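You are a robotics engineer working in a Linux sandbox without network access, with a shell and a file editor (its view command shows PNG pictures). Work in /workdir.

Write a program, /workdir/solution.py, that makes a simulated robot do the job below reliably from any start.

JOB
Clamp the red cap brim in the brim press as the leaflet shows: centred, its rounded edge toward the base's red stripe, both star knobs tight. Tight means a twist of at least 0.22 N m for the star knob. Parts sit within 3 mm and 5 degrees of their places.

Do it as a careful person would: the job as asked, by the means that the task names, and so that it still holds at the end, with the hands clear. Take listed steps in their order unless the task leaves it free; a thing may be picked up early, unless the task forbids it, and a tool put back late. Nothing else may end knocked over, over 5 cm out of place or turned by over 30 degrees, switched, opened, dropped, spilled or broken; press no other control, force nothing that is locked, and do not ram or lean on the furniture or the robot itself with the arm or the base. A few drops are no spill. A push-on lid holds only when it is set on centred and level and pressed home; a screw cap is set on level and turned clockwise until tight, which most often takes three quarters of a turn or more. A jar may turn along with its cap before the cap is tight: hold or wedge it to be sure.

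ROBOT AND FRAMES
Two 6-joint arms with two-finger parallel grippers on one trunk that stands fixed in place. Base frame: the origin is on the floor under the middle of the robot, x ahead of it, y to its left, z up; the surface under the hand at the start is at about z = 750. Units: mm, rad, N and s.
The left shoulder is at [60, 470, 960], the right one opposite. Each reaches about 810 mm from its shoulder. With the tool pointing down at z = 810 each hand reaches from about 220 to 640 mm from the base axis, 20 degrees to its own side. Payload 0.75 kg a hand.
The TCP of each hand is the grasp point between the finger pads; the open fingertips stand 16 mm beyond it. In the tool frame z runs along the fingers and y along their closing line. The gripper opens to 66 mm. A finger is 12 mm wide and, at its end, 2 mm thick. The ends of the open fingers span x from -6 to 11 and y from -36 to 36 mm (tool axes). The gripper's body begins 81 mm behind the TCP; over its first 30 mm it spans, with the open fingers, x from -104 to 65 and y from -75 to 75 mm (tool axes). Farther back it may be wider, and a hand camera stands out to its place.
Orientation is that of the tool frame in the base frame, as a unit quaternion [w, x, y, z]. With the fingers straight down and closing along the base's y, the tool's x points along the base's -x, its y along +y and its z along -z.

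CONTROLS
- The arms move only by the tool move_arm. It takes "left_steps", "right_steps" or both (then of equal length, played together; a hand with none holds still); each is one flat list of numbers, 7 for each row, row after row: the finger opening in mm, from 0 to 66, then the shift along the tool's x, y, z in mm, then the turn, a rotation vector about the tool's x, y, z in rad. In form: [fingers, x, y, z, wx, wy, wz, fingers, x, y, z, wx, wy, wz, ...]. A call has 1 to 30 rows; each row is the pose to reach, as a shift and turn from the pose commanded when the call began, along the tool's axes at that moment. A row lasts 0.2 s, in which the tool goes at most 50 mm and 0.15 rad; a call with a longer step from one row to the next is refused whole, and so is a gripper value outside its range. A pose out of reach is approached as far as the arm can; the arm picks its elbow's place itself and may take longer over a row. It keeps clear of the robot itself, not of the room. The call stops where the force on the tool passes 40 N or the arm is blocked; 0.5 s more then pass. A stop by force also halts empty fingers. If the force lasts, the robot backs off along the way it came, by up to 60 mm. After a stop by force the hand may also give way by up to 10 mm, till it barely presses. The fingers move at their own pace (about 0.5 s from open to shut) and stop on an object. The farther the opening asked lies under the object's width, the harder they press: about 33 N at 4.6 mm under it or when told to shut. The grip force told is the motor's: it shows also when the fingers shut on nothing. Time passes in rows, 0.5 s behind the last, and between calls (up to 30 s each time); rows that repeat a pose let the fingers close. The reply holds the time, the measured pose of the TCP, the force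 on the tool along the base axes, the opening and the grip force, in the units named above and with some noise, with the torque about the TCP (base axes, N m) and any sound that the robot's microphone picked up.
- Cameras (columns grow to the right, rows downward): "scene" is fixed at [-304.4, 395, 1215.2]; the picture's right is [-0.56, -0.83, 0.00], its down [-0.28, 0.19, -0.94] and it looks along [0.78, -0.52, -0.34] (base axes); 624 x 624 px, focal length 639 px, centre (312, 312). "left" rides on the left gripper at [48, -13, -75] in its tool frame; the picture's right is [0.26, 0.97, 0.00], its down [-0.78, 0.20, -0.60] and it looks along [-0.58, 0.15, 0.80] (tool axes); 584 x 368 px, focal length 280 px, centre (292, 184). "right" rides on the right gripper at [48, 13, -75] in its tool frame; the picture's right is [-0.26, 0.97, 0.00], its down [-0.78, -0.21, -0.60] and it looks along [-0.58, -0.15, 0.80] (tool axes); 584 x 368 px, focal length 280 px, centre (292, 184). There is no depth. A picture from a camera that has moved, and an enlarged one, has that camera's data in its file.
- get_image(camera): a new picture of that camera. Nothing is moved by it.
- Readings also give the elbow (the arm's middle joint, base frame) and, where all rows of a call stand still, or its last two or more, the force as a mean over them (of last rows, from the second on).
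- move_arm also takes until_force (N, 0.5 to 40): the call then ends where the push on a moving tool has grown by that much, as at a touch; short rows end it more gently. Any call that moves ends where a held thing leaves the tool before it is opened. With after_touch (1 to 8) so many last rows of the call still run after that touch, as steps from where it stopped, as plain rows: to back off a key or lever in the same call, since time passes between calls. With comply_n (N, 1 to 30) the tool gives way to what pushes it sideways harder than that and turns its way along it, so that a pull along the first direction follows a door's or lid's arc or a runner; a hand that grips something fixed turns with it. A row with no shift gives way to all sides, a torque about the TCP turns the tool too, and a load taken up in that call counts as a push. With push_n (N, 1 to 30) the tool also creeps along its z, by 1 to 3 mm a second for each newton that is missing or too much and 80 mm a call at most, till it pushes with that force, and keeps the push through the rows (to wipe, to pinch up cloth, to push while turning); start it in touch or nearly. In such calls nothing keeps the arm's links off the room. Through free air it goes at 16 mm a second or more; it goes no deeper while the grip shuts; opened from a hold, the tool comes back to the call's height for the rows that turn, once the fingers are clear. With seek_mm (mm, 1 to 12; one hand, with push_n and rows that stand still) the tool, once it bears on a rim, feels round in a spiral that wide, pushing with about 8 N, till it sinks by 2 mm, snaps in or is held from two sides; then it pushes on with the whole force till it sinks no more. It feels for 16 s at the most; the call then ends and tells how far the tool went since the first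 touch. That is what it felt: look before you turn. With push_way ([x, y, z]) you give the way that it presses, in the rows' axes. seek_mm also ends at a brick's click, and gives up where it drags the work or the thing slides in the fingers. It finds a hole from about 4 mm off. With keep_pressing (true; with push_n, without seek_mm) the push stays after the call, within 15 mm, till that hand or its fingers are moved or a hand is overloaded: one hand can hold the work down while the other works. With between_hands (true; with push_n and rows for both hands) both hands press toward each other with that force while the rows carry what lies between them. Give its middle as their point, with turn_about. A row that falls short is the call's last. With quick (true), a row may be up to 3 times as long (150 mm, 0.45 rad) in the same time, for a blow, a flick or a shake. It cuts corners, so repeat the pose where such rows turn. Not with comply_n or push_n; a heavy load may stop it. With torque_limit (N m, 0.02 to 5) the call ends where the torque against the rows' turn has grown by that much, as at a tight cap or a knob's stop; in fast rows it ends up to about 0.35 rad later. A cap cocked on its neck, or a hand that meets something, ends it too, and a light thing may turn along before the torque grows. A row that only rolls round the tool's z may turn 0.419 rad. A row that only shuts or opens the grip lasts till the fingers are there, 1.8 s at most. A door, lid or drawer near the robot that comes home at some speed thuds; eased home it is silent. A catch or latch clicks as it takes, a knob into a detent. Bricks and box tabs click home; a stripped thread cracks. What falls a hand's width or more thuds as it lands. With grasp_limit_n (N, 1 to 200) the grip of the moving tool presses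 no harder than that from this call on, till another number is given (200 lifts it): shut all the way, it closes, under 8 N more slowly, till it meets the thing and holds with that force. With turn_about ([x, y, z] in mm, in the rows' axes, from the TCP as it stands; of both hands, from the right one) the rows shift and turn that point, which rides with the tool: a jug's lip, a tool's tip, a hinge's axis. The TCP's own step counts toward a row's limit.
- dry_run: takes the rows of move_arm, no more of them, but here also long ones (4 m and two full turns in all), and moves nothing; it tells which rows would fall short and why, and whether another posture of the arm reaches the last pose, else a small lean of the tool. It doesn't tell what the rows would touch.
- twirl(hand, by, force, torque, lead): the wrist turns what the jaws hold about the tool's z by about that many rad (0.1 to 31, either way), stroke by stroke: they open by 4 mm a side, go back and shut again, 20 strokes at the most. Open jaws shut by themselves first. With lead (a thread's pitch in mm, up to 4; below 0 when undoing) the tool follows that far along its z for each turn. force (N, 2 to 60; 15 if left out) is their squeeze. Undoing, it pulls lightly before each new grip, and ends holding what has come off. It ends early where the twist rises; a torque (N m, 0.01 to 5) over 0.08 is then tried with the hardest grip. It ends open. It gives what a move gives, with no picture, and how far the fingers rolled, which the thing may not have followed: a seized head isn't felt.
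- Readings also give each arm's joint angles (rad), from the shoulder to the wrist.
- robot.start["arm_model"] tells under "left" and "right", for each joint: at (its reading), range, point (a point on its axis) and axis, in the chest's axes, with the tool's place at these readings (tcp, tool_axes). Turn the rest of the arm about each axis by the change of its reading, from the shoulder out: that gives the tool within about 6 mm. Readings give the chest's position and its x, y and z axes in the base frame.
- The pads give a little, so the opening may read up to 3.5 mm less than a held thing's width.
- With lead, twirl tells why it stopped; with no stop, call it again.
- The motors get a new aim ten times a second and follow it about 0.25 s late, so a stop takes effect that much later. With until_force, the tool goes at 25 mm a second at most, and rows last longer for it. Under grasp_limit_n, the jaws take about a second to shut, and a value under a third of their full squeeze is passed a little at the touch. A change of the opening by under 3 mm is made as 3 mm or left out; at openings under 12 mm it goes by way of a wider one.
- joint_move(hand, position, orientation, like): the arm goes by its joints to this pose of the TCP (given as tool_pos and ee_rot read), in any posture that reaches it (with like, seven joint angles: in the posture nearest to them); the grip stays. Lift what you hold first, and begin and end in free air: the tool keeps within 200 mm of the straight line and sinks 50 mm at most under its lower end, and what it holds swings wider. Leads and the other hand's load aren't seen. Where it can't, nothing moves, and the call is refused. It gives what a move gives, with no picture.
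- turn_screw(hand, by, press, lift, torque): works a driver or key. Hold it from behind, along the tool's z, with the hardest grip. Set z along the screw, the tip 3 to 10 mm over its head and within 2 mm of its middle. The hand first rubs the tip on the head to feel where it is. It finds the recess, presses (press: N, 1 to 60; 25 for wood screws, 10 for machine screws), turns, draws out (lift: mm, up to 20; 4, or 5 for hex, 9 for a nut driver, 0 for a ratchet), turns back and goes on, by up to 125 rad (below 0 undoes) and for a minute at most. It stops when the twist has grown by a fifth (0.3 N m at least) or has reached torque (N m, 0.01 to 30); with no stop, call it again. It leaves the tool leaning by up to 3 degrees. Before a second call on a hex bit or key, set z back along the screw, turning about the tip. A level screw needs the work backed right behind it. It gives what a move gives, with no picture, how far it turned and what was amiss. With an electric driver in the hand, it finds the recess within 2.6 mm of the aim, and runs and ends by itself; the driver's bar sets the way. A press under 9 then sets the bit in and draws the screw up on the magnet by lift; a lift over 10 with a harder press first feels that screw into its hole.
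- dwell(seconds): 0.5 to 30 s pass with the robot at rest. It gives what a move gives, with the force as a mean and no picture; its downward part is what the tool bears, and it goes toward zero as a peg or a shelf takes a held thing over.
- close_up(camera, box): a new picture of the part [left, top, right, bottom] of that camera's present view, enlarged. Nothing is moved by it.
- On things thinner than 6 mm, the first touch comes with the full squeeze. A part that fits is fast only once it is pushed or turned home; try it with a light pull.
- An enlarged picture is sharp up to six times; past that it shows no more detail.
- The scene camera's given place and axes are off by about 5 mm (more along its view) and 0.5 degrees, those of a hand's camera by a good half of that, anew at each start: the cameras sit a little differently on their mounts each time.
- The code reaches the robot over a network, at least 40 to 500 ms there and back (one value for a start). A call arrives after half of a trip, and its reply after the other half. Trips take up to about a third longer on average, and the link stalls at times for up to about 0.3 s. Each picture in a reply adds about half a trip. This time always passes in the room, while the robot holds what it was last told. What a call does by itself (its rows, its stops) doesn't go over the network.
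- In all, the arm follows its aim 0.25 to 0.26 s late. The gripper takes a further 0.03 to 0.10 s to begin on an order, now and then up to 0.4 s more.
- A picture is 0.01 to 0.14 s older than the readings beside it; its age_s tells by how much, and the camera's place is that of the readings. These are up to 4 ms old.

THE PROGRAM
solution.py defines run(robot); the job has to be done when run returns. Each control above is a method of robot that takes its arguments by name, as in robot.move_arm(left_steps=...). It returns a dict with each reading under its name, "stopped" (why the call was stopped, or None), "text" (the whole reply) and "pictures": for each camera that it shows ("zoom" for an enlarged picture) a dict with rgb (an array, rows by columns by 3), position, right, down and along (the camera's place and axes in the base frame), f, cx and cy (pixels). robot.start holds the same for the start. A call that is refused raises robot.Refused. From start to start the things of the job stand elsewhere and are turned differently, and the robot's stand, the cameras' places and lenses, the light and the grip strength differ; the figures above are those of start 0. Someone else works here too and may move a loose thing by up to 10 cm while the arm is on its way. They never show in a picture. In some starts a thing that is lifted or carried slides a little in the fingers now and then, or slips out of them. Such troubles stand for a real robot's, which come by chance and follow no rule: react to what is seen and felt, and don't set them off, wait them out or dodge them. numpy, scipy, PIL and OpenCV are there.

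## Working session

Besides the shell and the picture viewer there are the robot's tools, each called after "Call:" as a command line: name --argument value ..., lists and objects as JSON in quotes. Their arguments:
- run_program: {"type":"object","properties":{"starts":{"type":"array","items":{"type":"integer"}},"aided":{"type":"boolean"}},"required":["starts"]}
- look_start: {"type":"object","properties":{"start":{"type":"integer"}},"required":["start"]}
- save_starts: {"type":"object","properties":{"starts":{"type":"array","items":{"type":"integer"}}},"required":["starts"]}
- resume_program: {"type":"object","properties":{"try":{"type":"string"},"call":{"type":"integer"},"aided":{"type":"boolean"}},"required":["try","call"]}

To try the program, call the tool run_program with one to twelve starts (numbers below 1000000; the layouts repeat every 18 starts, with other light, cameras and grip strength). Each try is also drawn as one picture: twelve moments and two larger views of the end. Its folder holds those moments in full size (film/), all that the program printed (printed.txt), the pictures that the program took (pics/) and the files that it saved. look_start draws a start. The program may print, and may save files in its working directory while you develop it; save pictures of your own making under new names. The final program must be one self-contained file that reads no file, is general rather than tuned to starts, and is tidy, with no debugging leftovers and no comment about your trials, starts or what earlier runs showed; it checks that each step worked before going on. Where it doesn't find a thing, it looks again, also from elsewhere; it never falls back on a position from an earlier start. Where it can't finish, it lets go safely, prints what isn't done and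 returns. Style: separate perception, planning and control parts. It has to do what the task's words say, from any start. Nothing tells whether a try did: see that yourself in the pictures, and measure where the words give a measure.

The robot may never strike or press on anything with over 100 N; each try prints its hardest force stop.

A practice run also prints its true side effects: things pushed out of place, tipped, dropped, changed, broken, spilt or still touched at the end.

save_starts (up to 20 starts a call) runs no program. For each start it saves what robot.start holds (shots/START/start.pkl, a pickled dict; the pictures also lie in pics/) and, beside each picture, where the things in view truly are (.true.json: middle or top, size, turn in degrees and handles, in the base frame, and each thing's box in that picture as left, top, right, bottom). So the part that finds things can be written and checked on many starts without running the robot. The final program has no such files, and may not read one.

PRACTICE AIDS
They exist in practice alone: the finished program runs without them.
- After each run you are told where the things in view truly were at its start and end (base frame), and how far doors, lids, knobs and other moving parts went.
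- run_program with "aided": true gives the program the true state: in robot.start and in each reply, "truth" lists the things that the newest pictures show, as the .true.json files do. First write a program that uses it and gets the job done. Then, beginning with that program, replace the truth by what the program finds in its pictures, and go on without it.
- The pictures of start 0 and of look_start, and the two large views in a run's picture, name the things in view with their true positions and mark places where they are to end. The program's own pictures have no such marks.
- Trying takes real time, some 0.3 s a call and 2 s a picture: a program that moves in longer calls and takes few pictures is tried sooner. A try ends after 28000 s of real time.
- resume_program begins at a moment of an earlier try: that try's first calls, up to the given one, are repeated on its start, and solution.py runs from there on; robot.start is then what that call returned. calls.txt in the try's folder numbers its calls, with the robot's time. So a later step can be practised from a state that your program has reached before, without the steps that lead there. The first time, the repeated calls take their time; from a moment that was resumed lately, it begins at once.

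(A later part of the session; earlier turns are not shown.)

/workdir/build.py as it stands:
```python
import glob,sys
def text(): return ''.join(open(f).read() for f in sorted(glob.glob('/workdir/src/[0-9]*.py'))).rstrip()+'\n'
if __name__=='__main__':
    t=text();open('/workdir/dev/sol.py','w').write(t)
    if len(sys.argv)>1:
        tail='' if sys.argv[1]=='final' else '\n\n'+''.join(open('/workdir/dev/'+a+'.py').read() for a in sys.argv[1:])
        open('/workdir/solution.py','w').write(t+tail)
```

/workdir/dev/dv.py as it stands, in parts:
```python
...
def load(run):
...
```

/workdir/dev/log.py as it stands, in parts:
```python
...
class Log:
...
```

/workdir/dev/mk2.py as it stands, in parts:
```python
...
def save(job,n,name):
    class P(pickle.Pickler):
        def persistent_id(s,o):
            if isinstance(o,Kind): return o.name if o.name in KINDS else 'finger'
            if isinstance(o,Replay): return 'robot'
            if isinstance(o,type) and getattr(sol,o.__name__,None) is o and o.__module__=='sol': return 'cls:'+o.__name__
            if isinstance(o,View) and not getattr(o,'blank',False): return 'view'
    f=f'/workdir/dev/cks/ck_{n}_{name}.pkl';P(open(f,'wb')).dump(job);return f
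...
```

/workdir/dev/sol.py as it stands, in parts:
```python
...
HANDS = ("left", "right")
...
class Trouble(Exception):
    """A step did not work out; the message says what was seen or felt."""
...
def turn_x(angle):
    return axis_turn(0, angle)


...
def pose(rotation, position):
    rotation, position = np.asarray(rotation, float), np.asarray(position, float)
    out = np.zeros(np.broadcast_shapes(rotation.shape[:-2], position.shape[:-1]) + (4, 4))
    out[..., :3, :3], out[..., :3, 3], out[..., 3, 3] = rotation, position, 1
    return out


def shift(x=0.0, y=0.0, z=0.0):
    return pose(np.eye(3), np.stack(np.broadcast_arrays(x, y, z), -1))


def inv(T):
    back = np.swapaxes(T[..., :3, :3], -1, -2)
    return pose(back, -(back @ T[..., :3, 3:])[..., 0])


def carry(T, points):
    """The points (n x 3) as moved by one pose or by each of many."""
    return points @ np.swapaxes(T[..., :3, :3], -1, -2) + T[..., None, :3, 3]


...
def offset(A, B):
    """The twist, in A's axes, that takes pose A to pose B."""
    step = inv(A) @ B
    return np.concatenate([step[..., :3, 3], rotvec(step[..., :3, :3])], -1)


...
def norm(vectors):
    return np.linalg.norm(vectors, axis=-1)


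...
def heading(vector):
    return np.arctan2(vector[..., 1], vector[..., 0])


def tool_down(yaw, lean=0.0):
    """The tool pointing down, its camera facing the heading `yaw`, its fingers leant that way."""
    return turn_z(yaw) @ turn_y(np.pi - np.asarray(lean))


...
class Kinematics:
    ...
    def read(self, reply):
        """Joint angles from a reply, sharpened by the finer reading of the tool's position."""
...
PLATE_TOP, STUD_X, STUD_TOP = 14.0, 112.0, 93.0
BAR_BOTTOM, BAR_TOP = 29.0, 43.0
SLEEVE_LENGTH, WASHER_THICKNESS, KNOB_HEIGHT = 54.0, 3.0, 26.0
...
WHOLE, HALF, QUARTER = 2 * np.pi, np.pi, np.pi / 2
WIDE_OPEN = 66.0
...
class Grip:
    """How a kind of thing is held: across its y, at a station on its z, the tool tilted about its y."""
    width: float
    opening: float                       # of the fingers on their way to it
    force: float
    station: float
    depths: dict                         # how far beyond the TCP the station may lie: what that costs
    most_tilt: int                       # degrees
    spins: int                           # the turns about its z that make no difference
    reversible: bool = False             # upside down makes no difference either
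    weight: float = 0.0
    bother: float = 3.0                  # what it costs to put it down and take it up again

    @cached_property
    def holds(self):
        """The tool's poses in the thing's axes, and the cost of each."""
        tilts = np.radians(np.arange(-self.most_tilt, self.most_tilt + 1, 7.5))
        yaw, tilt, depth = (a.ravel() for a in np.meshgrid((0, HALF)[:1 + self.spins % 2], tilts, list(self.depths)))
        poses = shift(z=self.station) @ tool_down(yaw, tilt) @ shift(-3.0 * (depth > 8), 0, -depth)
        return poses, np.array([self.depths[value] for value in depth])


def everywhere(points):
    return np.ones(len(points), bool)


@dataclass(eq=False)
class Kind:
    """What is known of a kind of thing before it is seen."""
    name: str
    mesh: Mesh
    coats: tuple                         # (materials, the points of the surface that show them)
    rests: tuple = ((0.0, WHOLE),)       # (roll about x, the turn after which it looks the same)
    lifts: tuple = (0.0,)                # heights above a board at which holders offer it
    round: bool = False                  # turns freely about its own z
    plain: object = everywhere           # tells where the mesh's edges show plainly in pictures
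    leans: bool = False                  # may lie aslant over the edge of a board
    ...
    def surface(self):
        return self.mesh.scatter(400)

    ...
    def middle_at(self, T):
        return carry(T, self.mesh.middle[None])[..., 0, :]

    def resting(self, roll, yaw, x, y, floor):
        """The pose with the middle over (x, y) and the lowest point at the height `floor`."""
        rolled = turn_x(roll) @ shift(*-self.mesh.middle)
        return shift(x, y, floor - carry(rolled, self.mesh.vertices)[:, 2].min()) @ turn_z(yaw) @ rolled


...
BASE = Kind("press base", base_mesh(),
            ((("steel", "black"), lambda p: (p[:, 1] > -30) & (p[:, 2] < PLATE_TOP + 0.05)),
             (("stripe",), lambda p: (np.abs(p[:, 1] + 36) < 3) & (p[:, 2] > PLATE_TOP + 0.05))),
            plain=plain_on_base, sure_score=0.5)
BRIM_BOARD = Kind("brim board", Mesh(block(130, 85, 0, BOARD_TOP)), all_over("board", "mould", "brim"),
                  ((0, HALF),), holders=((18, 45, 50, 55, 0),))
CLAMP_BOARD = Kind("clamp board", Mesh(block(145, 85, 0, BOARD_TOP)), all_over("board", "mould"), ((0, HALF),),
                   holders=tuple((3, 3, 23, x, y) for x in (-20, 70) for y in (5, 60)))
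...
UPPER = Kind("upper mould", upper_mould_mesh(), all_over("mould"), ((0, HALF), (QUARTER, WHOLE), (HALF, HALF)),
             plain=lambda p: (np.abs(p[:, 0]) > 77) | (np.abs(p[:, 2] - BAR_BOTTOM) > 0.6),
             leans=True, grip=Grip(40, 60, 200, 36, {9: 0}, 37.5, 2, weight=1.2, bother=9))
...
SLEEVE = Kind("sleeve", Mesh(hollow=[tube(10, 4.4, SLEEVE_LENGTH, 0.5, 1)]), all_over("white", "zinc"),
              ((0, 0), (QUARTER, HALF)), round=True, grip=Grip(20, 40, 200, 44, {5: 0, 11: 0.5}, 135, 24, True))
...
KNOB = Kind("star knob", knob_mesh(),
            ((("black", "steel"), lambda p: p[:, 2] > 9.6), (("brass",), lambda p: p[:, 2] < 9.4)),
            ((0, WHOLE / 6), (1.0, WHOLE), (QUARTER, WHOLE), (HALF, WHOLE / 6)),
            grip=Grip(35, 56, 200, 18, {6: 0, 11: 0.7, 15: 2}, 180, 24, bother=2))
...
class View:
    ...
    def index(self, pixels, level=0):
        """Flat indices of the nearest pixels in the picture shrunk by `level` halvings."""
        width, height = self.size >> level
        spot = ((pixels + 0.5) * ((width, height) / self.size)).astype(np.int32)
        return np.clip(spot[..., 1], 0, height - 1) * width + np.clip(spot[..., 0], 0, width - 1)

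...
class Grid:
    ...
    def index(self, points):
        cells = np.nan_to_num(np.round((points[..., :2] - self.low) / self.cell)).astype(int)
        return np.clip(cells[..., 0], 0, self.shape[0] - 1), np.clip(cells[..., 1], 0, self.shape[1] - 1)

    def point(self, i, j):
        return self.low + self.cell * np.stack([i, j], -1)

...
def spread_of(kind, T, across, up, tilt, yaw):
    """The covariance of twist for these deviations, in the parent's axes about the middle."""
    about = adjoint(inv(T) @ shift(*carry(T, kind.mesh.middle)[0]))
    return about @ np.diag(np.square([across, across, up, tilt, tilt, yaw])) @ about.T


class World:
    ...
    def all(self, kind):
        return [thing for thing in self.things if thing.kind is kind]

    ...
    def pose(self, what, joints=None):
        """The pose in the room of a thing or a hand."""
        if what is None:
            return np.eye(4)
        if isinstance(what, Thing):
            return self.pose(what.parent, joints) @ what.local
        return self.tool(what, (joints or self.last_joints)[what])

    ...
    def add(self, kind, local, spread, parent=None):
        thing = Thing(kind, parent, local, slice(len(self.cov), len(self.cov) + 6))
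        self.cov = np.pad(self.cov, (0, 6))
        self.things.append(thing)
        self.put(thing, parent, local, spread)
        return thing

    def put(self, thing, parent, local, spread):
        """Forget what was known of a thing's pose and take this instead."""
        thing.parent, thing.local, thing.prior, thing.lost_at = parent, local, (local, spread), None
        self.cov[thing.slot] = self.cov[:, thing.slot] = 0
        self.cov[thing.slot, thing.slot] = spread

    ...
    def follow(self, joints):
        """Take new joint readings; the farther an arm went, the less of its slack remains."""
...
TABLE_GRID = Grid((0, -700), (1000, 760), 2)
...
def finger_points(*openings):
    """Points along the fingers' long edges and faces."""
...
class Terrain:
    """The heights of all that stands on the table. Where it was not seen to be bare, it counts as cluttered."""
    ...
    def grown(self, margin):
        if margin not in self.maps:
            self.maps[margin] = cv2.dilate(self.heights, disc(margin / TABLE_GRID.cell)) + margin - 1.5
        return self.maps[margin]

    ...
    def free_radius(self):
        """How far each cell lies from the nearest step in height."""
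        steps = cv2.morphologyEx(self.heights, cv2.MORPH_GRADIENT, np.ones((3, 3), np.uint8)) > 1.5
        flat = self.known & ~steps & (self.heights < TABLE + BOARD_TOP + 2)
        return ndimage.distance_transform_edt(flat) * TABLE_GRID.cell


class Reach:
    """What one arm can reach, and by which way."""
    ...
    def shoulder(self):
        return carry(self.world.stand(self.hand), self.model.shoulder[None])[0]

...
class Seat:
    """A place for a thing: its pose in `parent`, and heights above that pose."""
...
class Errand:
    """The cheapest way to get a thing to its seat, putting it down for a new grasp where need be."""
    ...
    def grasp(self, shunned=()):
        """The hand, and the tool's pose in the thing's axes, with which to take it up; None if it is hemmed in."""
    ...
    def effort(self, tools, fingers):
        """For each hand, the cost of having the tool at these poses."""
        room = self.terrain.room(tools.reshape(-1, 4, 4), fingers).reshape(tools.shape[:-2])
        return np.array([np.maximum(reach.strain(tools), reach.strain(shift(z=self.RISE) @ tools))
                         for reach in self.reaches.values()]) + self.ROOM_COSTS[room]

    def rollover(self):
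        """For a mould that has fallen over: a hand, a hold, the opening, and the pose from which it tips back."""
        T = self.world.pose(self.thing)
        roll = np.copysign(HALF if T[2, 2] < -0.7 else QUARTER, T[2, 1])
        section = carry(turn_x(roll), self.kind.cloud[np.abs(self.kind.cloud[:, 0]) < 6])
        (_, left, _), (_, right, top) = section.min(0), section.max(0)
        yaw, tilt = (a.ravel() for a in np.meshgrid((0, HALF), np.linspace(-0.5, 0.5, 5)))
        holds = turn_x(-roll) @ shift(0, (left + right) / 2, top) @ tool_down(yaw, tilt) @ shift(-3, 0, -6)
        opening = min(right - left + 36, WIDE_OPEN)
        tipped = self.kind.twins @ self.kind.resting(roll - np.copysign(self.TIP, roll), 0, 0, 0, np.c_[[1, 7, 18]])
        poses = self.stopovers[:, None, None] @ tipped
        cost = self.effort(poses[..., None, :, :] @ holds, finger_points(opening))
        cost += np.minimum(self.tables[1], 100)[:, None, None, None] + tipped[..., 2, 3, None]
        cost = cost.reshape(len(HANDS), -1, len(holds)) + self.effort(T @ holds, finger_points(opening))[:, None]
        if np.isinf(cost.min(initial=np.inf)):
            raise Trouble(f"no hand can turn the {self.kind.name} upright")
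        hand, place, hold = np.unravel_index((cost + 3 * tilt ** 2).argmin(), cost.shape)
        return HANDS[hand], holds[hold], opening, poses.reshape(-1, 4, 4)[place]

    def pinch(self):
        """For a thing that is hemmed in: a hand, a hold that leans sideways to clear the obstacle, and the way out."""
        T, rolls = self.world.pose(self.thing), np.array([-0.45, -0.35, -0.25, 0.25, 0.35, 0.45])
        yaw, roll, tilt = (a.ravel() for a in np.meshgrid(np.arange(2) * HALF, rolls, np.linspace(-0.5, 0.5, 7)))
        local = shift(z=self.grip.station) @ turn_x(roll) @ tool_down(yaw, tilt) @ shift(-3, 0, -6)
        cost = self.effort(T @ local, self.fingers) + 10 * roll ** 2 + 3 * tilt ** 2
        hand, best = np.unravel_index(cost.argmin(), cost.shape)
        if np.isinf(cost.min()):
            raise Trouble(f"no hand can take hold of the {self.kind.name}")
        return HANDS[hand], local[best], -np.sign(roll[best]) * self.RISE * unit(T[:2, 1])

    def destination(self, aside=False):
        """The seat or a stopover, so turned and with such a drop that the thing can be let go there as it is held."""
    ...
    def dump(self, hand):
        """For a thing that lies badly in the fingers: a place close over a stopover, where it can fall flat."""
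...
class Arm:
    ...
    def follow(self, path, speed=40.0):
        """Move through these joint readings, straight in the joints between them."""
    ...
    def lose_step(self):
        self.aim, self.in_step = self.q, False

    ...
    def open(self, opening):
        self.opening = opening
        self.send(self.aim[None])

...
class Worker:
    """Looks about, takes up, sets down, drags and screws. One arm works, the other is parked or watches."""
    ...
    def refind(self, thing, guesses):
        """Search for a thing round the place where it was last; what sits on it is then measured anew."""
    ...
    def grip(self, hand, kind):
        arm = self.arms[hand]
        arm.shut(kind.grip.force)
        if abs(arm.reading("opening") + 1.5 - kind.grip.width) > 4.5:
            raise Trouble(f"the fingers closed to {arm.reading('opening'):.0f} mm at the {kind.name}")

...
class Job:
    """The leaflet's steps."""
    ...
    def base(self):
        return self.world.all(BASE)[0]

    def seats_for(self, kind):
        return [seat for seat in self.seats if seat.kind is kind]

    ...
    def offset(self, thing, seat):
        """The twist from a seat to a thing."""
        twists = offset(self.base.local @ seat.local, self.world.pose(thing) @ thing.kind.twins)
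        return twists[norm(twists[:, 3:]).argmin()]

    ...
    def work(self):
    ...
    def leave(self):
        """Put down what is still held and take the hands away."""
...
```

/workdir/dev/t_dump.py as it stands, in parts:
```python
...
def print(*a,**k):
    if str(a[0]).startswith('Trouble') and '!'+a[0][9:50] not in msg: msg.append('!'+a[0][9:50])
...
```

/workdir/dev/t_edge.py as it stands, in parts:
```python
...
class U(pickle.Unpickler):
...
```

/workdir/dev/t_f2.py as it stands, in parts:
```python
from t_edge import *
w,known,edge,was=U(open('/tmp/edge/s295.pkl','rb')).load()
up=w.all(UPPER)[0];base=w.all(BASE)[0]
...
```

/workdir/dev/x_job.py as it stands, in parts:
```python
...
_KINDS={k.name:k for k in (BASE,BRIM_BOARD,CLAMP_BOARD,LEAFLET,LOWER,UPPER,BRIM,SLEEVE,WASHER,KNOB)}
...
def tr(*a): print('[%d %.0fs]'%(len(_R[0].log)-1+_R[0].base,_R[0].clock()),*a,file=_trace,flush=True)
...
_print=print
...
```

View /workdir/v/a.png

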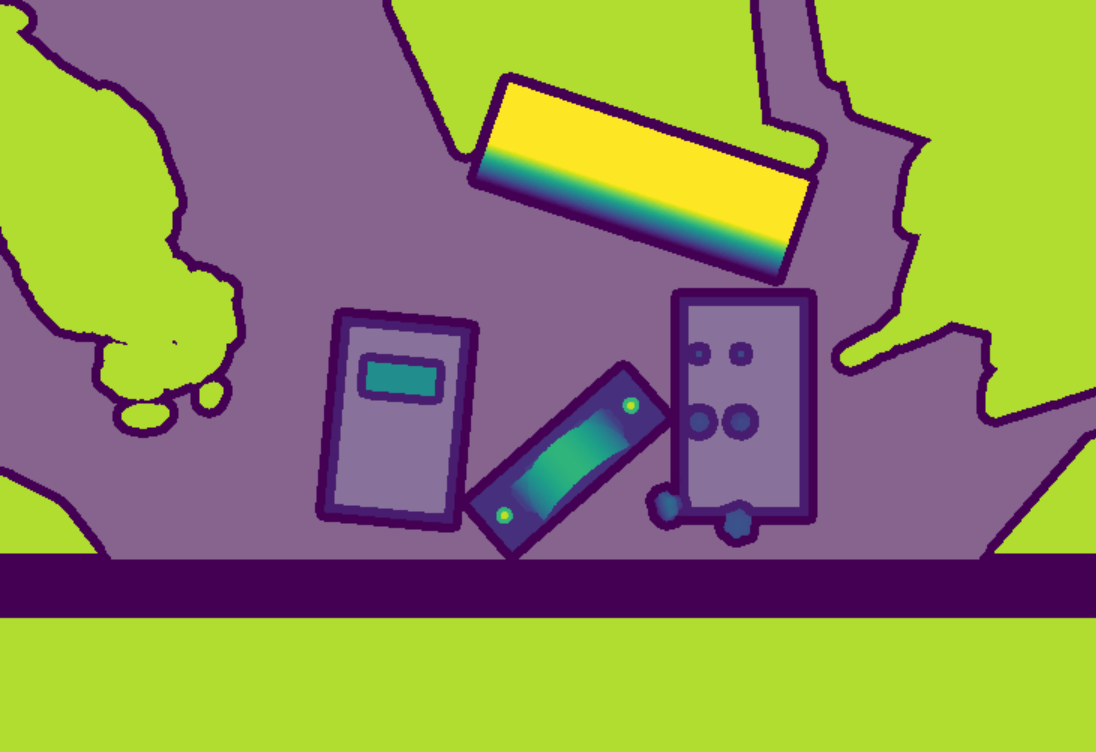

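View /workdir/v/b.png

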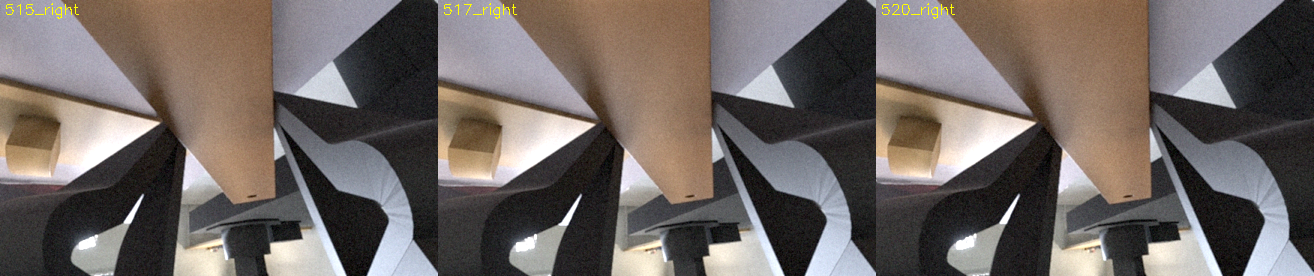

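```bash
cd /workdir && python - <<'E'
import sys
sys.path.insert(0,'/workdir/dev'); from ed import *
cut('50','''    @cached_property
    def stopovers(self):''','''    @cached_property
    def tables(self):''','''    @cached_property
    def stopovers(self):
        """Resting poses on free, flat places. Beyond the boards, clear things could stand unseen."""
        grid, terrain, kind = TABLE_GRID, self.terrain, self.kind
        boards = [self.world.all(board)[0].local for board in (BRIM_BOARD, CLAMP_BOARD)]
        places, sides = grid.point(*np.nonzero(terrain.free_radius > 32)), [board[1, 3] for board in boards]
        reached = np.min([norm(places - reach.shoulder[:2]) for reach in self.reaches.values()], 0) <= 600
        places = places[reached & (places[:, 1] >= min(sides) - 70) & (places[:, 1] <= max(sides) + 70)]
        aside = np.abs(places[:, 1] - self.world.pose(self.seat.parent)[1, 3])
        places = places[np.argsort(aside / 10 - np.minimum(terrain.free_radius[grid.index(places)], 60), kind="stable")]
        poses, ends = [], np.abs(kind.surface[0][:, 0]) > 80   # the upper mould's ends may jut over lower ground
        while len(poses) < 400 and len(places):
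            floor, count = terrain.heights[grid.index(places[0])], len(poses)
            for roll, period in kind.rests[:{KNOB: 3, SLEEVE: 2}.get(kind, 1)]:
                yaws = np.arange(0, period - 0.01, WHOLE / 12) if roll or self.grip.spins < 3 else np.zeros(1)
                tried = kind.resting(roll, heading(boards[1][:3, 0]) + yaws, *places[0], floor)
                under = grid.index(carry(tried, kind.surface[0]))
                free = (terrain.free_radius[under] > 10) | (ends & (terrain.grown(10)[under] < floor + 10))
                poses += list(tried[free.all(1)])
            places = places[norm(places - places[0]) >= (45 if len(poses) > count else 12)]
        return np.reshape(poses, (-1, 4, 4))

''')
cut('50','''    def rollover(self):''','''    def pinch(self):''','''    def rollover(self):
        """For a mould that has fallen over: a hand, a hold, the opening, and the pose from which it tips back."""
        T = self.world.pose(self.thing)
        roll = np.copysign(HALF if T[2, 2] < -0.7 else QUARTER, T[2, 1])
        cloud, plans = carry(turn_x(roll), self.kind.cloud), [(np.inf,)]
        tipped = self.kind.twins @ self.kind.resting(roll - np.copysign(self.TIP, roll), 0, 0, 0, np.c_[[1, 7, 18]])
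        poses = self.stopovers[:, None, None] @ tipped
        onward = np.minimum(self.tables[1], 100)[:, None, None] + tipped[..., 2, 3]
        for x, yaw, tilt in itertools.product((0, -22, 22, -44, 44), (0, HALF), np.linspace(-0.5, 0.5, 5)):
            section = cloud[np.abs(cloud[:, 0] - x) < 6]
            (_, left, _), (_, right, top) = section.min(0), section.max(0)
            hold = turn_x(-roll) @ shift(x, (left + right) / 2, top) @ tool_down(yaw, tilt) @ shift(-3, 0, -6)
            opening = min(right - left + 24, WIDE_OPEN)
            here = self.effort(T @ hold[None], finger_points(opening)) + 3 * tilt ** 2 + abs(x) / 15
            if np.isfinite(here.min()) and len(poses):
                cost = here + (self.effort(poses @ hold, finger_points(opening)) + onward).reshape(len(HANDS), -1)
                hand, place = np.unravel_index(cost.argmin(), cost.shape)
                plans.append((cost.min(), HANDS[hand], hold, opening, poses.reshape(-1, 4, 4)[place]))
        cost, *plan = min(plans, key=lambda plan: plan[0])
        if np.isinf(cost):
            raise Trouble(f"no hand can turn the {self.kind.name} upright")
        return plan

''')
E
grep -n midway src/*; python build.py; cd dev; cat > t_f5.py <<'E'
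from t_edge import *
bar=PLATE_TOP + SLEEVE_LENGTH + BAR_TOP - BAR_BOTTOM
for s in (295,320):
    w,known,edge,was=U(open('/tmp/edge/s%d.pkl'%s,'rb')).load()
    up=w.all(UPPER)[0];base=w.all(BASE)[0];reaches={h:Reach(w,h) for h in HANDS}
    seat=Seat(UPPER, shift(z=bar - BAR_TOP), STUD_TOP - PLATE_TOP - SLEEVE_LENGTH, 2,base,up)
    def err(): return Errand(w,reaches,Terrain(w,known,edge,up),up,seat)
    t=time.time();e=err();print(s,len(e.stopovers),e.stopovers[e.stopovers[:,1,3]<0][:,:3,3].tolist(),time.time()-t)
    x,y,_=UPPER.middle_at(was);yaw=heading(was[:3,0])
    for name,T in [('as is',up.local)]+[(r,UPPER.resting(r,yaw,x,y,758)) for r in (HALF,QUARTER,-QUARTER)]:
        up.local=T
        for k in range(3):
            e=err();t=time.time()
            if e.grasp(): print(name,'graspable',e.grasp()[0]);break
            try: hand,hold,op,tip=e.rollover()
            except Trouble as tr: print(name,tr);break
            print(name,hand,hold[:3,3],op,tip[:3,3],'up %.2f'%tip[2,2],'drop %.0f'%(carry(tip,UPPER.mesh.vertices)[:,2].min()-750),'%.0fs'%(time.time()-t))
            roll=np.round(np.arctan2(tip[2,1],tip[2,2])/QUARTER)*QUARTER
            up.local=UPPER.resting(roll,heading(tip[:3,0]),*UPPER.middle_at(tip)[:2],e.terrain.heights[TABLE_GRID.index(tip[:3,3])])
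    for tilt in (-.8,-.6,-.3,0,.3,.6):
        w.put(up,'right',inv(shift(z=36)@tool_down(0,tilt)@shift(-3,0,-9)),np.eye(6))
        try: d=err().destination(True);print(tilt,d.local[:3,3],d.local[2,2])
        except Trouble as tr: print(tilt,tr)
E
python t_f5.py
```

```text
295 23 [[498.0, -228.0, 757.7887314832136], [418.0, -234.0, 757.8686265027449]] 0.25301027297973633
as is right [47.    0.    9.29] 64.1 [ 418.12 -253.63  800.69] up -0.41 drop 15 1s
as is right [-1.42 26.61 35.93] 38.13720428822323 [ 418.06 -242.78  767.07] up 0.91 drop 9 1s
as is graspable right
3.141592653589793 right [47.    0.    9.29] 64.1 [ 418.12 -253.63  800.69] up -0.41 drop 15 1s
3.141592653589793 right [-1.42 26.61 35.93] 38.13720428822323 [ 418.06 -242.78  767.07] up 0.91 drop 9 1s
3.141592653589793 graspable right
1.5707963267948966 right [ 3.   26.05 35.93] 38.13720428822323 [ 418.06 -242.78  767.07] up 0.91 drop 9 1s
1.5707963267948966 graspable right
-1.5707963267948966 right [  1.42 -26.61  35.93] 38.13720428822323 [ 418.06 -242.78  767.07] up 0.91 drop 9 1s
-1.5707963267948966 graspable right
-0.8 [ 418.   -234.    757.87] 1.0
-0.6 [ 418.   -234.    757.87] 1.0
-0.3 [ 498.   -228.    757.79] 1.0
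0 [ 498.   -228.    757.79] 1.0
0.3 [ 498.   -228.    757.79] 1.0
0.6 [ 418.   -234.    757.87] 1.0
320 6 [[476.0, -272.0, 757.7249497449324], [410.0, -274.0, 757.7312974011824]] 0.19926762580871582
as is graspable right
3.141592653589793 right [47.    0.    9.29] 64.1 [ 410.04 -293.63  800.55] up -0.41 drop 15 1s
3.141592653589793 right [-1.42 26.61 35.93] 38.13720428822323 [ 410.02 -282.78  766.93] up 0.91 drop 9 1s
3.141592653589793 graspable right
1.5707963267948966 right [ 3.   26.05 35.93] 38.13720428822323 [ 410.02 -282.78  766.93] up 0.91 drop 9 1s
1.5707963267948966 graspable right
-1.5707963267948966 right [  1.42 -26.61  35.93] 38.13720428822323 [ 410.02 -282.78  766.93] up 0.91 drop 9 1s
-1.5707963267948966 graspable right
-0.8 [ 410.   -274.    757.73] 1.0
-0.6 [ 410.   -274.    757.73] 1.0
-0.3 [ 476.   -272.    757.72] 1.0
0 [ 476.   -272.    757.72] 1.0
0.3 [ 476.   -272.    757.72] 1.0
0.6 [ 476.   -272.    757.72] 1.0
```

```bash
cd /workdir && python - <<'E'
import sys
sys.path.insert(0,'/workdir/dev'); from ed import *
sub('50','''        for x, yaw, tilt in itertools.product((0, -22, 22, -44, 44), (0, HALF), np.linspace(-0.5, 0.5, 5)):
            section = cloud[np.abs(cloud[:, 0] - x) < 6]
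            (_, left, _), (_, right, top) = section.min(0), section.max(0)
''','''        top = cloud[np.abs(cloud[:, 0]) < 6, 2].max()
        for x, yaw, tilt in itertools.product((0, -16, 16, -32, 32, -48, 48), (0, HALF), np.linspace(-0.5, 0.5, 5)):
            left, right = np.sort(cloud[np.abs(cloud[:, 0] - x) < 6, 1])[[0, -1]]
''')
E
python build.py; cd dev; python t_f5.py | grep -v '^-\?0\.\|^0 '; sed -n 268,302p ../runs/037_start295/calls.txt | tr '\n' ';'
```

```text
295 23 [[498.0, -228.0, 757.7887314832136], [418.0, -234.0, 757.8686265027449]] 0.25720930099487305
as is right [51.    0.   22.86] 64.1 [ 418.12 -253.63  811.69] up -0.41 drop 26 1s
as is right [-1.42 26.61 35.93] 38.13720428822323 [ 418.06 -242.78  767.07] up 0.91 drop 9 1s
as is graspable right
3.141592653589793 right [ 3.    0.   22.86] 64.1 [ 418.12 -253.63  811.69] up -0.41 drop 26 1s
3.141592653589793 right [-1.42 26.61 35.93] 38.13720428822323 [ 418.06 -242.78  767.07] up 0.91 drop 9 1s
3.141592653589793 graspable right
1.5707963267948966 right [ 3.   26.05 35.93] 38.13720428822323 [ 418.06 -242.78  767.07] up 0.91 drop 9 1s
1.5707963267948966 graspable right
-1.5707963267948966 right [  1.42 -26.61  35.93] 38.13720428822323 [ 418.06 -242.78  767.07] up 0.91 drop 9 1s
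-1.5707963267948966 graspable right
320 6 [[476.0, -272.0, 757.7249497449324], [410.0, -274.0, 757.7312974011824]] 0.1263442039489746
as is graspable right
3.141592653589793 right [ 3.    0.   22.86] 64.1 [ 410.04 -293.63  811.55] up -0.41 drop 26 1s
3.141592653589793 right [-1.42 26.61 35.93] 38.13720428822323 [ 410.02 -282.78  766.93] up 0.91 drop 9 1s
3.141592653589793 graspable right
1.5707963267948966 right [ 3.   26.05 35.93] 38.13720428822323 [ 410.02 -282.78  766.93] up 0.91 drop 9 1s
1.5707963267948966 graspable right
-1.5707963267948966 right [  1.42 -26.61  35.93] 38.13720428822323 [ 410.02 -282.78  766.93] up 0.91 drop 9 1s
-1.5707963267948966 graspable right
```

```bash
cd /workdir && wc -l runs/037_start295/calls.txt; tail -32 runs/037_start295/calls.txt | tr '\n' ';'; ls runs/037_start295/pics | grep png | tail -12 | tr '\n' ' '; cat dev/all.sh
```

```text
267 runs/037_start295/calls.txt
236 539.4 s move_arm;237 539.6 s get_image;238 542.2 s move_arm;239 542.4 s get_image;240 544.9 s move_arm;241 546.5 s move_arm;242 548.4 s move_arm;243 548.6 s get_image;244 552.0 s move_arm;245 553.3 s move_arm;246 554.6 s move_arm;247 556.0 s joint_move;248 558.1 s move_arm;249 558.4 s get_image;250 562.3 s move_arm;251 562.5 s get_image;252 566.3 s move_arm;253 566.5 s get_image;254 574.8 s joint_move;255 577.2 s move_arm;256 577.4 s get_image;257 583.7 s move_arm;258 583.9 s get_image;259 587.4 s move_arm;260 588.7 s joint_move;261 590.3 s move_arm;262 590.5 s get_image;263 596.8 s move_arm;264 597.0 s get_image;265 600.9 s move_arm;266 601.8 s joint_move;267 607.0 s move_arm;268_left.png 270_left.png 273_right.png 275_right.png 279_right.png 286_right.png 288_right.png 290_right.png 293_right.png 296_right.png 300_right.png 302_right.png #!/bin/bash
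export OMP_NUM_THREADS=1; cd /workdir/dev; (python $1 0 1 2 3 4 5 6 7 8 > o1.txt 2>&1 &  python $1 9 10 11 12 13 14 15 16 17 > o2.txt 2>&1; wait); cat o1.txt o2.txt | grep -v "twist rose" | cut -c1-${2:-330} | head -40
```

```bash
cd /workdir && python - <<'E'
import glob
for r in ('037_start295','037_start320','033_start260'):
    c=[int(l.split()[0]) for l in open(f'runs/{r}/calls.txt') if 'get_image' in l]
    p=sorted(int(f.split('/')[-1].split('_')[0]) for f in glob.glob(f'runs/{r}/pics/*.png') if '/000_' not in f)
    print(len(c),len(p),[(a,b-a) for a,b in zip(c,p)][::8])
E
```

```text
90 90 [(3, 0), (21, 5), (39, 11), (80, 20), (111, 25), (139, 28), (159, 30), (177, 32), (197, 33), (215, 35), (237, 36), (262, 38)]
184 184 [(3, 0), (22, 5), (40, 10), (76, 18), (106, 22), (137, 26), (157, 28), (176, 30), (196, 31), (216, 32), (235, 34), (253, 35), (271, 36), (289, 36), (308, 37), (328, 38), (345, 39), (368, 40), (388, 40), (406, 41), (423, 42), (442, 42), (460, 43)]
136 136 [(3, 0), (21, 5), (39, 11), (79, 19), (106, 24), (128, 26), (148, 28), (168, 30), (188, 32), (208, 33), (228, 35), (250, 37), (273, 38), (300, 39), (356, 43), (396, 45), (449, 47)]
```

```bash
cd /workdir && cat > dev/x_295.py <<'E'
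_run0=run
def run(robot):
    if robot.start.get('clock',0)<1: return _run0(robot)
    now=robot.start
    robot=_R[0]=Log(robot);robot.start=_pickle.load(open('/workdir/shots/295/start.pkl','rb'))
    try:
        job=Job(robot);W=job.world
        errors,cov,things,job.eyes.known,job.eyes.edge,job.eyes.tables=_pickle.load(open('/workdir/dev/s295b.pkl','rb'))
        W.errors=errors
        for n,p,T in things: W.add(_KINDS[n],T,np.eye(6))
        for t,(n,p,T) in zip(W.things,things): t.parent=job.base if p else None
        W.cov=cov
        job.worker.link.reply=now;W.follow({h:a.read(now) for h,a in W.arms.items()})
        for a in job.worker.arms.values(): a.lose_step()
        job.worker.busy='right'
        for seat in job.seats: seat.parent=job.base;seat.thing=W.all(seat.kind)[job.seats_for(seat.kind).index(seat)]
        for seat in job.seats[:4]: seat.done=True
        job.worker.refind(job.base,[job.base.local])
        job.worker.refind(W.all(UPPER)[0],[W.all(UPPER)[0].local])
        Job.survey=Job.place_base=lambda s:None
        try: job.work()
        except Trouble as e: print('Giving up:',e)
        job.leave();print('undone',[s.kind.name for s in job.seats if not s.done])
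    except Exception:
        t=_tb.format_exc();tr(t);_print(t[-330:])
    finally:
        tr('END real %.0f'%(_time.time()-_T0));robot.save()
E
cat >> dev/x_job.py <<'E'
_lo=Worker.look_on
def _look_on(s,t,d):
    b=s.world.all(BASE)[0];r=lambda:(lambda m:'%s %s'%(m[:3].round(1),np.degrees(m[3:]).round(2)))(min(offset(s.world.pose(b),s.world.pose(t)@t.kind.twins),key=lambda m:norm(m[3:])))
    a=r();_lo(s,t,d);tr('  watch',a,'->',r())
Worker.look_on=_look_on
E
cd dev; python - <<'E'
from t_edge import *
w,known,edge,was=U(open('/tmp/edge/s295.pkl','rb')).load()
_,tables,_=U(open('/tmp/edge/037_start295.pkl','rb')).load()
b=w.all(BASE)[0];w.put(b,None,b.local,spread_of(BASE,b.local,10,.2,.001,.08))
pickle.dump((w.errors,w.cov,[(t.kind.name,t.parent is not None,t.local) for t in w.things],known,edge,tables),open('s295b.pkl','wb'))
E
cd ..; python build.py log x_job x_stop x_295; awk 'length>120' dev/sol.py; cd dev; timeout 500 python mock.py 14 2>&1 | cut -c1-400
```

```text
                tool, = self.reaches[hand].viewpoints(self.blanks[hand], points, np.ones(len(points)), 1, self.fenced, way)
14 Dl Dl Dl lowL0 briL0 sleR15 sleR15 uppR0 wasR15 wasR0 knoR0* knoL0 T0.2 knoR52* knoR0 T0.3 | 164 calls 97 pics 371s cpu 26s
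```

Call:
run_program --starts '[320,275,276,273,81,73]' --aided true

```text
start 320: the program ran to its end; ended at 674 s after 338 calls; force stops 0; side effects: none; picture: runs/039_start320/film.png
truly, at the start (base frame, mm): press base middle [432.0, 11.0, 796.0], turned -152.0 degrees; lower mould middle [355.0, 231.0, 783.0], turned -3.0 degrees; cap brim middle [508.0, 221.0, 788.0], turned -95.0 degrees; upper mould middle [465.0, -295.0, 780.0], turned 0.0 degrees; stop sleeve middle [500.0, -231.0, 785.0], turned -72.0 degrees; washer middle [445.0, -175.0, 769.0], turned -90.0 degrees; stop sleeve middle [599.0, -157.0, 785.0], turned -32.0 degrees; washer middle [445.0, -230.0, 769.0], turned -90.0 degrees; star knob middle [334.0, -136.0, 765.0], turned 27.0 degrees; star knob middle [309.0, -226.0, 763.0], turned -160.0 degrees; clamp board middle [465.0, -235.0, 761.0], turned -90.0 degrees; brim board middle [448.0, 227.0, 777.0], turned -95.0 degrees; cap brush middle [559.0, -428.0, 766.0], turned -62.0 degrees
truly, at the end (base frame, mm): press base middle [403.0, -11.0, 796.0], turned 129.0 degrees; lower mould middle [403.0, -11.0, 789.0], turned -51.0 degrees; cap brim middle [399.0, -13.0, 798.0], turned 129.0 degrees; upper mould middle [403.0, -10.0, 810.0], turned 129.0 degrees; stop sleeve middle [333.0, 76.0, 791.0], turned -49.0 degrees; washer middle [332.0, 77.0, 833.0], turned -20.0 degrees; stop sleeve middle [473.0, -99.0, 791.0], turned -68.0 degrees; washer middle [473.0, -98.0, 833.0], turned -125.0 degrees; star knob middle [334.0, -136.0, 765.0], turned 27.0 degrees; star knob middle [309.0, -226.0, 763.0], turned -160.0 degrees; box lid middle [613.0, 508.0, 850.0], turned -88.0 degrees; cap brush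 middle [559.0, -428.0, 766.0], turned -62.0 degrees; baseball cap middle [644.0, 505.0, 824.0], its own corners [[515.0, 584.0, 788.0], [515.0, 441.0, 777.0], [723.0, 430.0, 810.0], [720.0, 566.0, 832.0]], 71% lying open; baseball cap middle [622.0, 514.0, 799.0], its own corners [[473.0, 580.0, 765.0], [483.0, 430.0, 763.0], [693.0, 438.0, 765.0], [750.0, 607.0, 812.0]], 68% lying open; baseball cap middle [619.0, 514.0, 796.0], its own corners [[483.0, 586.0, 756.0], [489.0, 432.0, 756.0], [697.0, 453.0, 764.0], [698.0, 589.0, 766.0]], 70% lying open; clamp board middle [465.0, -236.0, 761.0], turned -90.0 degrees
truly, parts that move: lint roller roll turns from 0 (shut) to 360 (open) degrees: 0 at the start, 0 to 0 on the way, 0 at the end
69 Trouble: the left arm was stopped: stopped in row 4 (left hand): the arm was blocked; the commanded pose is now the measured one.
333 Giving up: stop
338 undone ['star knob', 'star knob']

start 275: the program ran to its end; ended at 555 s after 281 calls; force stops 0; side effects: none; picture: runs/039_start275/film.png
truly, at the start (base frame, mm): press base middle [401.0, 8.0, 796.0], turned -150.0 degrees; lower mould middle [337.0, 296.0, 783.0], turned -19.0 degrees; cap brim middle [464.0, 246.0, 788.0], turned -101.0 degrees; upper mould middle [395.0, -280.0, 780.0], turned 4.0 degrees; stop sleeve middle [421.0, -194.0, 785.0], turned -128.0 degrees; washer middle [367.0, -162.0, 769.0], turned -86.0 degrees; stop sleeve middle [312.0, -239.0, 785.0], turned 11.0 degrees; washer middle [371.0, -217.0, 769.0], turned -86.0 degrees; star knob middle [282.0, -155.0, 771.0], turned 85.0 degrees; star knob middle [519.0, -170.0, 771.0], turned 154.0 degrees; brim board middle [405.0, 257.0, 777.0], turned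 -101.0 degrees; clamp board middle [391.0, -220.0, 761.0], turned -86.0 degrees; cap brush middle [509.0, -428.0, 766.0], turned -62.0 degrees; brim press leaflet middle [716.0, 133.0, 883.0], turned -106.0 degrees
truly, at the end (base frame, mm): press base middle [335.0, -27.0, 796.0], turned 162.0 degrees; lower mould middle [335.0, -27.0, 789.0], turned -18.0 degrees; cap brim middle [334.0, -32.0, 798.0], turned 162.0 degrees; upper mould middle [336.0, -28.0, 810.0], turned -18.0 degrees; stop sleeve middle [229.0, 8.0, 791.0], turned 35.0 degrees; washer middle [229.0, 8.0, 833.0], turned -27.0 degrees; stop sleeve middle [442.0, -62.0, 791.0], turned -5.0 degrees; washer middle [441.0, -62.0, 833.0], turned -64.0 degrees; star knob middle [282.0, -155.0, 771.0], turned 85.0 degrees; star knob middle [518.0, -170.0, 771.0], turned 154.0 degrees; box lid middle [563.0, 508.0, 850.0], turned -88.0 degrees; baseball cap middle [594.0, 504.0, 824.0], its own corners [[465.0, 584.0, 788.0], [465.0, 441.0, 777.0], [673.0, 430.0, 810.0], [670.0, 566.0, 832.0]], 71% lying open; cap brush middle [509.0, -428.0, 766.0], turned -62.0 degrees; baseball cap middle [572.0, 514.0, 799.0], its own corners [[423.0, 580.0, 765.0], [433.0, 430.0, 763.0], [643.0, 438.0, 765.0], [700.0, 607.0, 812.0]], 68% lying open; brim board middle [405.0, 257.0, 777.0], turned -101.0 degrees; storage box middle [563.0, 508.0, 800.0], turned -88.0 degrees
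truly, parts that move: lint roller roll turns from 0 (shut) to 360 (open) degrees: 0 at the start, 0 to 0 on the way, 0 at the end
170 Trouble: the press base is not where it should be.
276 Giving up: stop
281 undone ['star knob', 'star knob']

start 276: the program ran to its end; ended at 585 s after 277 calls; force stops 0; side effects: none; picture: runs/039_start276/film.png
truly, at the start (base frame, mm): press base middle [373.0, -7.0, 796.0], turned 158.0 degrees; lower mould middle [279.0, 306.0, 781.0], turned -88.0 degrees; cap brim middle [454.0, 201.0, 788.0], turned -86.0 degrees; upper mould middle [439.0, -332.0, 780.0], turned 7.0 degrees; stop sleeve middle [564.0, -227.0, 785.0], turned 70.0 degrees; washer middle [404.0, -216.0, 769.0], turned -83.0 degrees; stop sleeve middle [484.0, -219.0, 785.0], turned 97.0 degrees; washer middle [411.0, -270.0, 769.0], turned -83.0 degrees; star knob middle [304.0, -189.0, 765.0], turned -113.0 degrees; star knob middle [300.0, -286.0, 771.0], turned -140.0 degrees; brim board middle [395.0, 196.0, 777.0], turned -86.0 degrees; clamp board middle [431.0, -273.0, 761.0], turned -83.0 degrees
truly, at the end (base frame, mm): press base middle [368.0, -36.0, 796.0], turned 145.0 degrees; lower mould middle [368.0, -36.0, 789.0], turned 145.0 degrees; cap brim middle [365.0, -41.0, 798.0], turned 145.0 degrees; upper mould middle [369.0, -37.0, 810.0], turned -35.0 degrees; stop sleeve middle [460.0, -100.0, 791.0], turned 81.0 degrees; washer middle [277.0, 28.0, 833.0], turned -23.0 degrees; stop sleeve middle [277.0, 29.0, 791.0], turned 167.0 degrees; washer middle [460.0, -100.0, 833.0], turned -74.0 degrees; star knob middle [304.0, -189.0, 765.0], turned -113.0 degrees; star knob middle [299.0,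 -286.0, 771.0], turned -140.0 degrees; box lid middle [563.0, 458.0, 850.0], turned -88.0 degrees; baseball cap middle [594.0, 454.0, 824.0], its own corners [[465.0, 534.0, 788.0], [465.0, 391.0, 777.0], [673.0, 380.0, 810.0], [670.0, 516.0, 832.0]], 71% lying open; baseball cap middle [572.0, 464.0, 799.0], its own corners [[423.0, 530.0, 765.0], [433.0, 380.0, 763.0], [643.0, 388.0, 765.0], [700.0, 557.0, 812.0]], 68% lying open; baseball cap middle [569.0, 464.0, 796.0], its own corners [[433.0, 536.0, 756.0], [439.0, 382.0, 756.0], [647.0, 403.0, 764.0], [648.0, 538.0, 766.0]], 70% lying open; cap brush middle [509.0, -478.0, 766.0], turned -62.0 degrees; clamp board middle [430.0, -272.0, 761.0], turned -83.0 degrees
truly, parts that move: lint roller roll turns from 0 (shut) to 360 (open) degrees: 0 at the start, 0 to 0 on the way, 0 at the end
272 Giving up: stop
277 undone ['star knob', 'star knob']

start 273: the program ran to its end; ended at 824 s after 388 calls; force stops 0; side effects: none; picture: runs/039_start273/film.png
truly, at the start (base frame, mm): press base middle [473.0, 55.0, 796.0], turned 180.0 degrees; lower mould middle [364.0, 341.0, 783.0], turned -132.0 degrees; cap brim middle [529.0, 365.0, 788.0], turned -85.0 degrees; upper mould middle [426.0, -176.0, 780.0], turned 4.0 degrees; stop sleeve middle [518.0, -91.0, 785.0], turned -66.0 degrees; washer middle [397.0, -57.0, 769.0], turned -86.0 degrees; stop sleeve middle [448.0, -83.0, 785.0], turned -64.0 degrees; washer middle [401.0, -112.0, 769.0], turned -86.0 degrees; star knob middle [585.0, -58.0, 765.0], turned 6.0 degrees; star knob middle [315.0, -47.0, 771.0], turned -87.0 degrees; clamp board middle [421.0, -116.0, 761.0], turned -86.0 degrees; brim board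 middle [470.0, 360.0, 777.0], turned -85.0 degrees; cap brush middle [559.0, -328.0, 766.0], turned -62.0 degrees
truly, at the end (base frame, mm): press base middle [368.0, 107.0, 796.0], turned -123.0 degrees; lower mould middle [367.0, 107.0, 789.0], turned -123.0 degrees; cap brim middle [372.0, 104.0, 798.0], turned -123.0 degrees; upper mould middle [368.0, 107.0, 810.0], turned 56.0 degrees; stop sleeve middle [307.0, 14.0, 791.0], turned -10.0 degrees; washer middle [305.0, 14.0, 833.0], turned -64.0 degrees; stop sleeve middle [430.0, 201.0, 791.0], turned -98.0 degrees; washer middle [430.0, 201.0, 833.0], turned -118.0 degrees; star knob middle [585.0, -58.0, 765.0], turned 6.0 degrees; star knob middle [314.0, -45.0, 771.0], turned -87.0 degrees; brim board middle [469.0, 360.0, 777.0], turned -85.0 degrees; lint roller roll middle [572.0, -507.0, 776.0], turned to 0.0 degrees (shut 0.0, open 360.0); box lid middle [613.0, 608.0, 850.0], turned -88.0 degrees; cap brush middle [559.0, -328.0, 766.0], turned -62.0 degrees; lint roller middle [565.0, -558.0, 776.0], turned 82.0 degrees
truly, parts that move: lint roller roll turns from 0 (shut) to 360 (open) degrees: 0 at the start, 0 to 0 on the way, 0 at the end
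147 Trouble: the left arm was stopped: stopped in row 6 (left hand): the held thing left the tool; the commanded pose is now the measured one.
190 Trouble: the left arm was stopped: stopped in row 6 (left hand): the held thing left the tool; the commanded pose is now the measured one.
193 Trouble: the brim is not where it should be.
383 Giving up: stop
388 undone ['star knob', 'star knob']

start 81: the program ran to its end; ended at 506 s after 260 calls; force stops 0; side effects: none; picture: runs/039_start81/film.png
truly, at the start (base frame, mm): press base middle [442.0, 23.0, 796.0], turned -76.0 degrees; lower mould middle [246.0, 216.0, 783.0], turned 93.0 degrees; cap brim middle [408.0, 269.0, 788.0], turned -94.0 degrees; upper mould middle [432.0, -296.0, 776.0], turned 178.0 degrees; stop sleeve middle [523.0, -172.0, 777.0], turned 38.0 degrees; washer middle [333.0, -169.0, 769.0], turned -92.0 degrees; stop sleeve middle [227.0, -166.0, 785.0], turned -6.0 degrees; washer middle [330.0, -224.0, 769.0], turned -92.0 degrees; star knob middle [402.0, -177.0, 771.0], turned -171.0 degrees; clamp board middle [350.0, -230.0, 761.0], turned -92.0 degrees; brim board middle [348.0, 273.0, 777.0], turned -94.0 degrees; brim press leaflet middle [704.0, 8.0, 883.0], turned -101.0 degrees
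truly, at the end (base frame, mm): press base middle [356.0, -19.0, 796.0], turned -35.0 degrees; lower mould middle [356.0, -18.0, 789.0], turned 145.0 degrees; cap brim middle [359.0, -14.0, 798.0], turned -35.0 degrees; upper mould middle [357.0, -19.0, 810.0], turned 145.0 degrees; stop sleeve middle [264.0, 45.0, 791.0], turned 34.0 degrees; washer middle [448.0, -83.0, 833.0], turned -81.0 degrees; stop sleeve middle [447.0, -83.0, 791.0], turned 49.0 degrees; washer middle [265.0, 45.0, 833.0], turned -80.0 degrees; star knob middle [401.0, -177.0, 771.0], turned -171.0 degrees; star knob middle [217.0, -223.0, 771.0], turned 132.0 degrees; box lid middle [513.0, 508.0, 850.0], turned -88.0 degrees; baseball cap middle [544.0, 504.0, 824.0], its own corners [[415.0, 584.0, 788.0], [415.0, 441.0, 777.0], [623.0, 430.0, 810.0], [620.0, 566.0, 832.0]], 71% lying open; baseball cap middle [522.0, 514.0, 799.0], its own corners [[373.0, 580.0, 765.0], [383.0, 430.0, 763.0], [593.0, 438.0, 765.0], [650.0, 607.0, 812.0]], 68% lying open; cap brush middle [459.0, -428.0, 766.0], turned -62.0 degrees; baseball cap middle [519.0, 514.0, 796.0], its own corners [[383.0, 586.0, 756.0], [389.0, 432.0, 756.0], [597.0, 453.0, 764.0], [598.0, 589.0, 766.0]], 70% lying open; storage box middle [513.0, 508.0, 800.0], turned -88.0 degrees
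truly, parts that move: lint roller roll turns from 0 (shut) to 360 (open) degrees: 0 at the start, 0 to 0 on the way, 0 at the end
255 Giving up: stop
260 undone ['star knob', 'star knob']

start 73: the program ran to its end; ended at 659 s after 352 calls; force stops 0; side effects: none; picture: runs/039_start73/film.png
truly, at the start (base frame, mm): press base middle [411.0, -74.0, 796.0], turned -178.0 degrees; lower mould middle [391.0, 305.0, 780.0], turned 178.0 degrees; cap brim middle [505.0, 201.0, 788.0], turned -92.0 degrees; upper mould middle [465.0, -345.0, 780.0], turned 0.0 degrees; stop sleeve middle [621.0, -249.0, 777.0], turned 126.0 degrees; washer middle [445.0, -225.0, 769.0], turned -90.0 degrees; stop sleeve middle [640.0, -197.0, 760.0], turned 79.0 degrees; washer middle [445.0, -280.0, 769.0], turned -90.0 degrees; star knob middle [561.0, -186.0, 763.0], turned -73.0 degrees; star knob middle [365.0, -280.0, 771.0], turned -90.0 degrees; clamp board middle [465.0, -285.0, 761.0], turned -90.0 degrees; brim board middle [445.0, 204.0, 777.0], turned -92.0 degrees; cap brush middle [559.0, -478.0, 766.0], turned -62.0 degrees
truly, at the end (base frame, mm): press base middle [381.0, -28.0, 796.0], turned 136.0 degrees; lower mould middle [380.0, -28.0, 789.0], turned 136.0 degrees; cap brim middle [376.0, -29.0, 798.0], turned 136.0 degrees; upper mould middle [381.0, -28.0, 810.0], turned 136.0 degrees; stop sleeve middle [300.0, 50.0, 791.0], turned 158.0 degrees; washer middle [462.0, -105.0, 833.0], turned -101.0 degrees; stop sleeve middle [462.0, -106.0, 791.0], turned 53.0 degrees; washer middle [300.0, 49.0, 833.0], turned -147.0 degrees; star knob middle [561.0, -179.0, 763.0], turned -64.0 degrees; star knob middle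 [366.0, -278.0, 771.0], turned -88.0 degrees; box lid middle [613.0, 458.0, 850.0], turned -88.0 degrees; clamp board middle [469.0, -279.0, 761.0], turned -88.0 degrees; baseball cap middle [644.0, 455.0, 824.0], its own corners [[515.0, 534.0, 788.0], [515.0, 391.0, 777.0], [723.0, 380.0, 810.0], [720.0, 516.0, 832.0]], 71% lying open; baseball cap middle [622.0, 464.0, 799.0], its own corners [[473.0, 530.0, 765.0], [483.0, 380.0, 763.0], [693.0, 388.0, 765.0], [750.0, 557.0, 812.0]], 68% lying open; cap brush middle [559.0, -478.0, 766.0], turned -62.0 degrees; baseball cap middle [619.0, 464.0, 796.0], its own corners [[483.0, 536.0, 756.0], [489.0, 382.0, 756.0], [697.0, 403.0, 764.0], [698.0, 539.0, 766.0]], 70% lying open
truly, parts that move: lint roller roll turns from 0 (shut) to 360 (open) degrees: 0 at the start, 0 to 0 on the way, 0 at the end
298 Trouble: the washer has shifted in the fingers.
322 Trouble: the washer has shifted in the fingers.
347 Giving up: stop
352 undone ['star knob', 'star knob']
```

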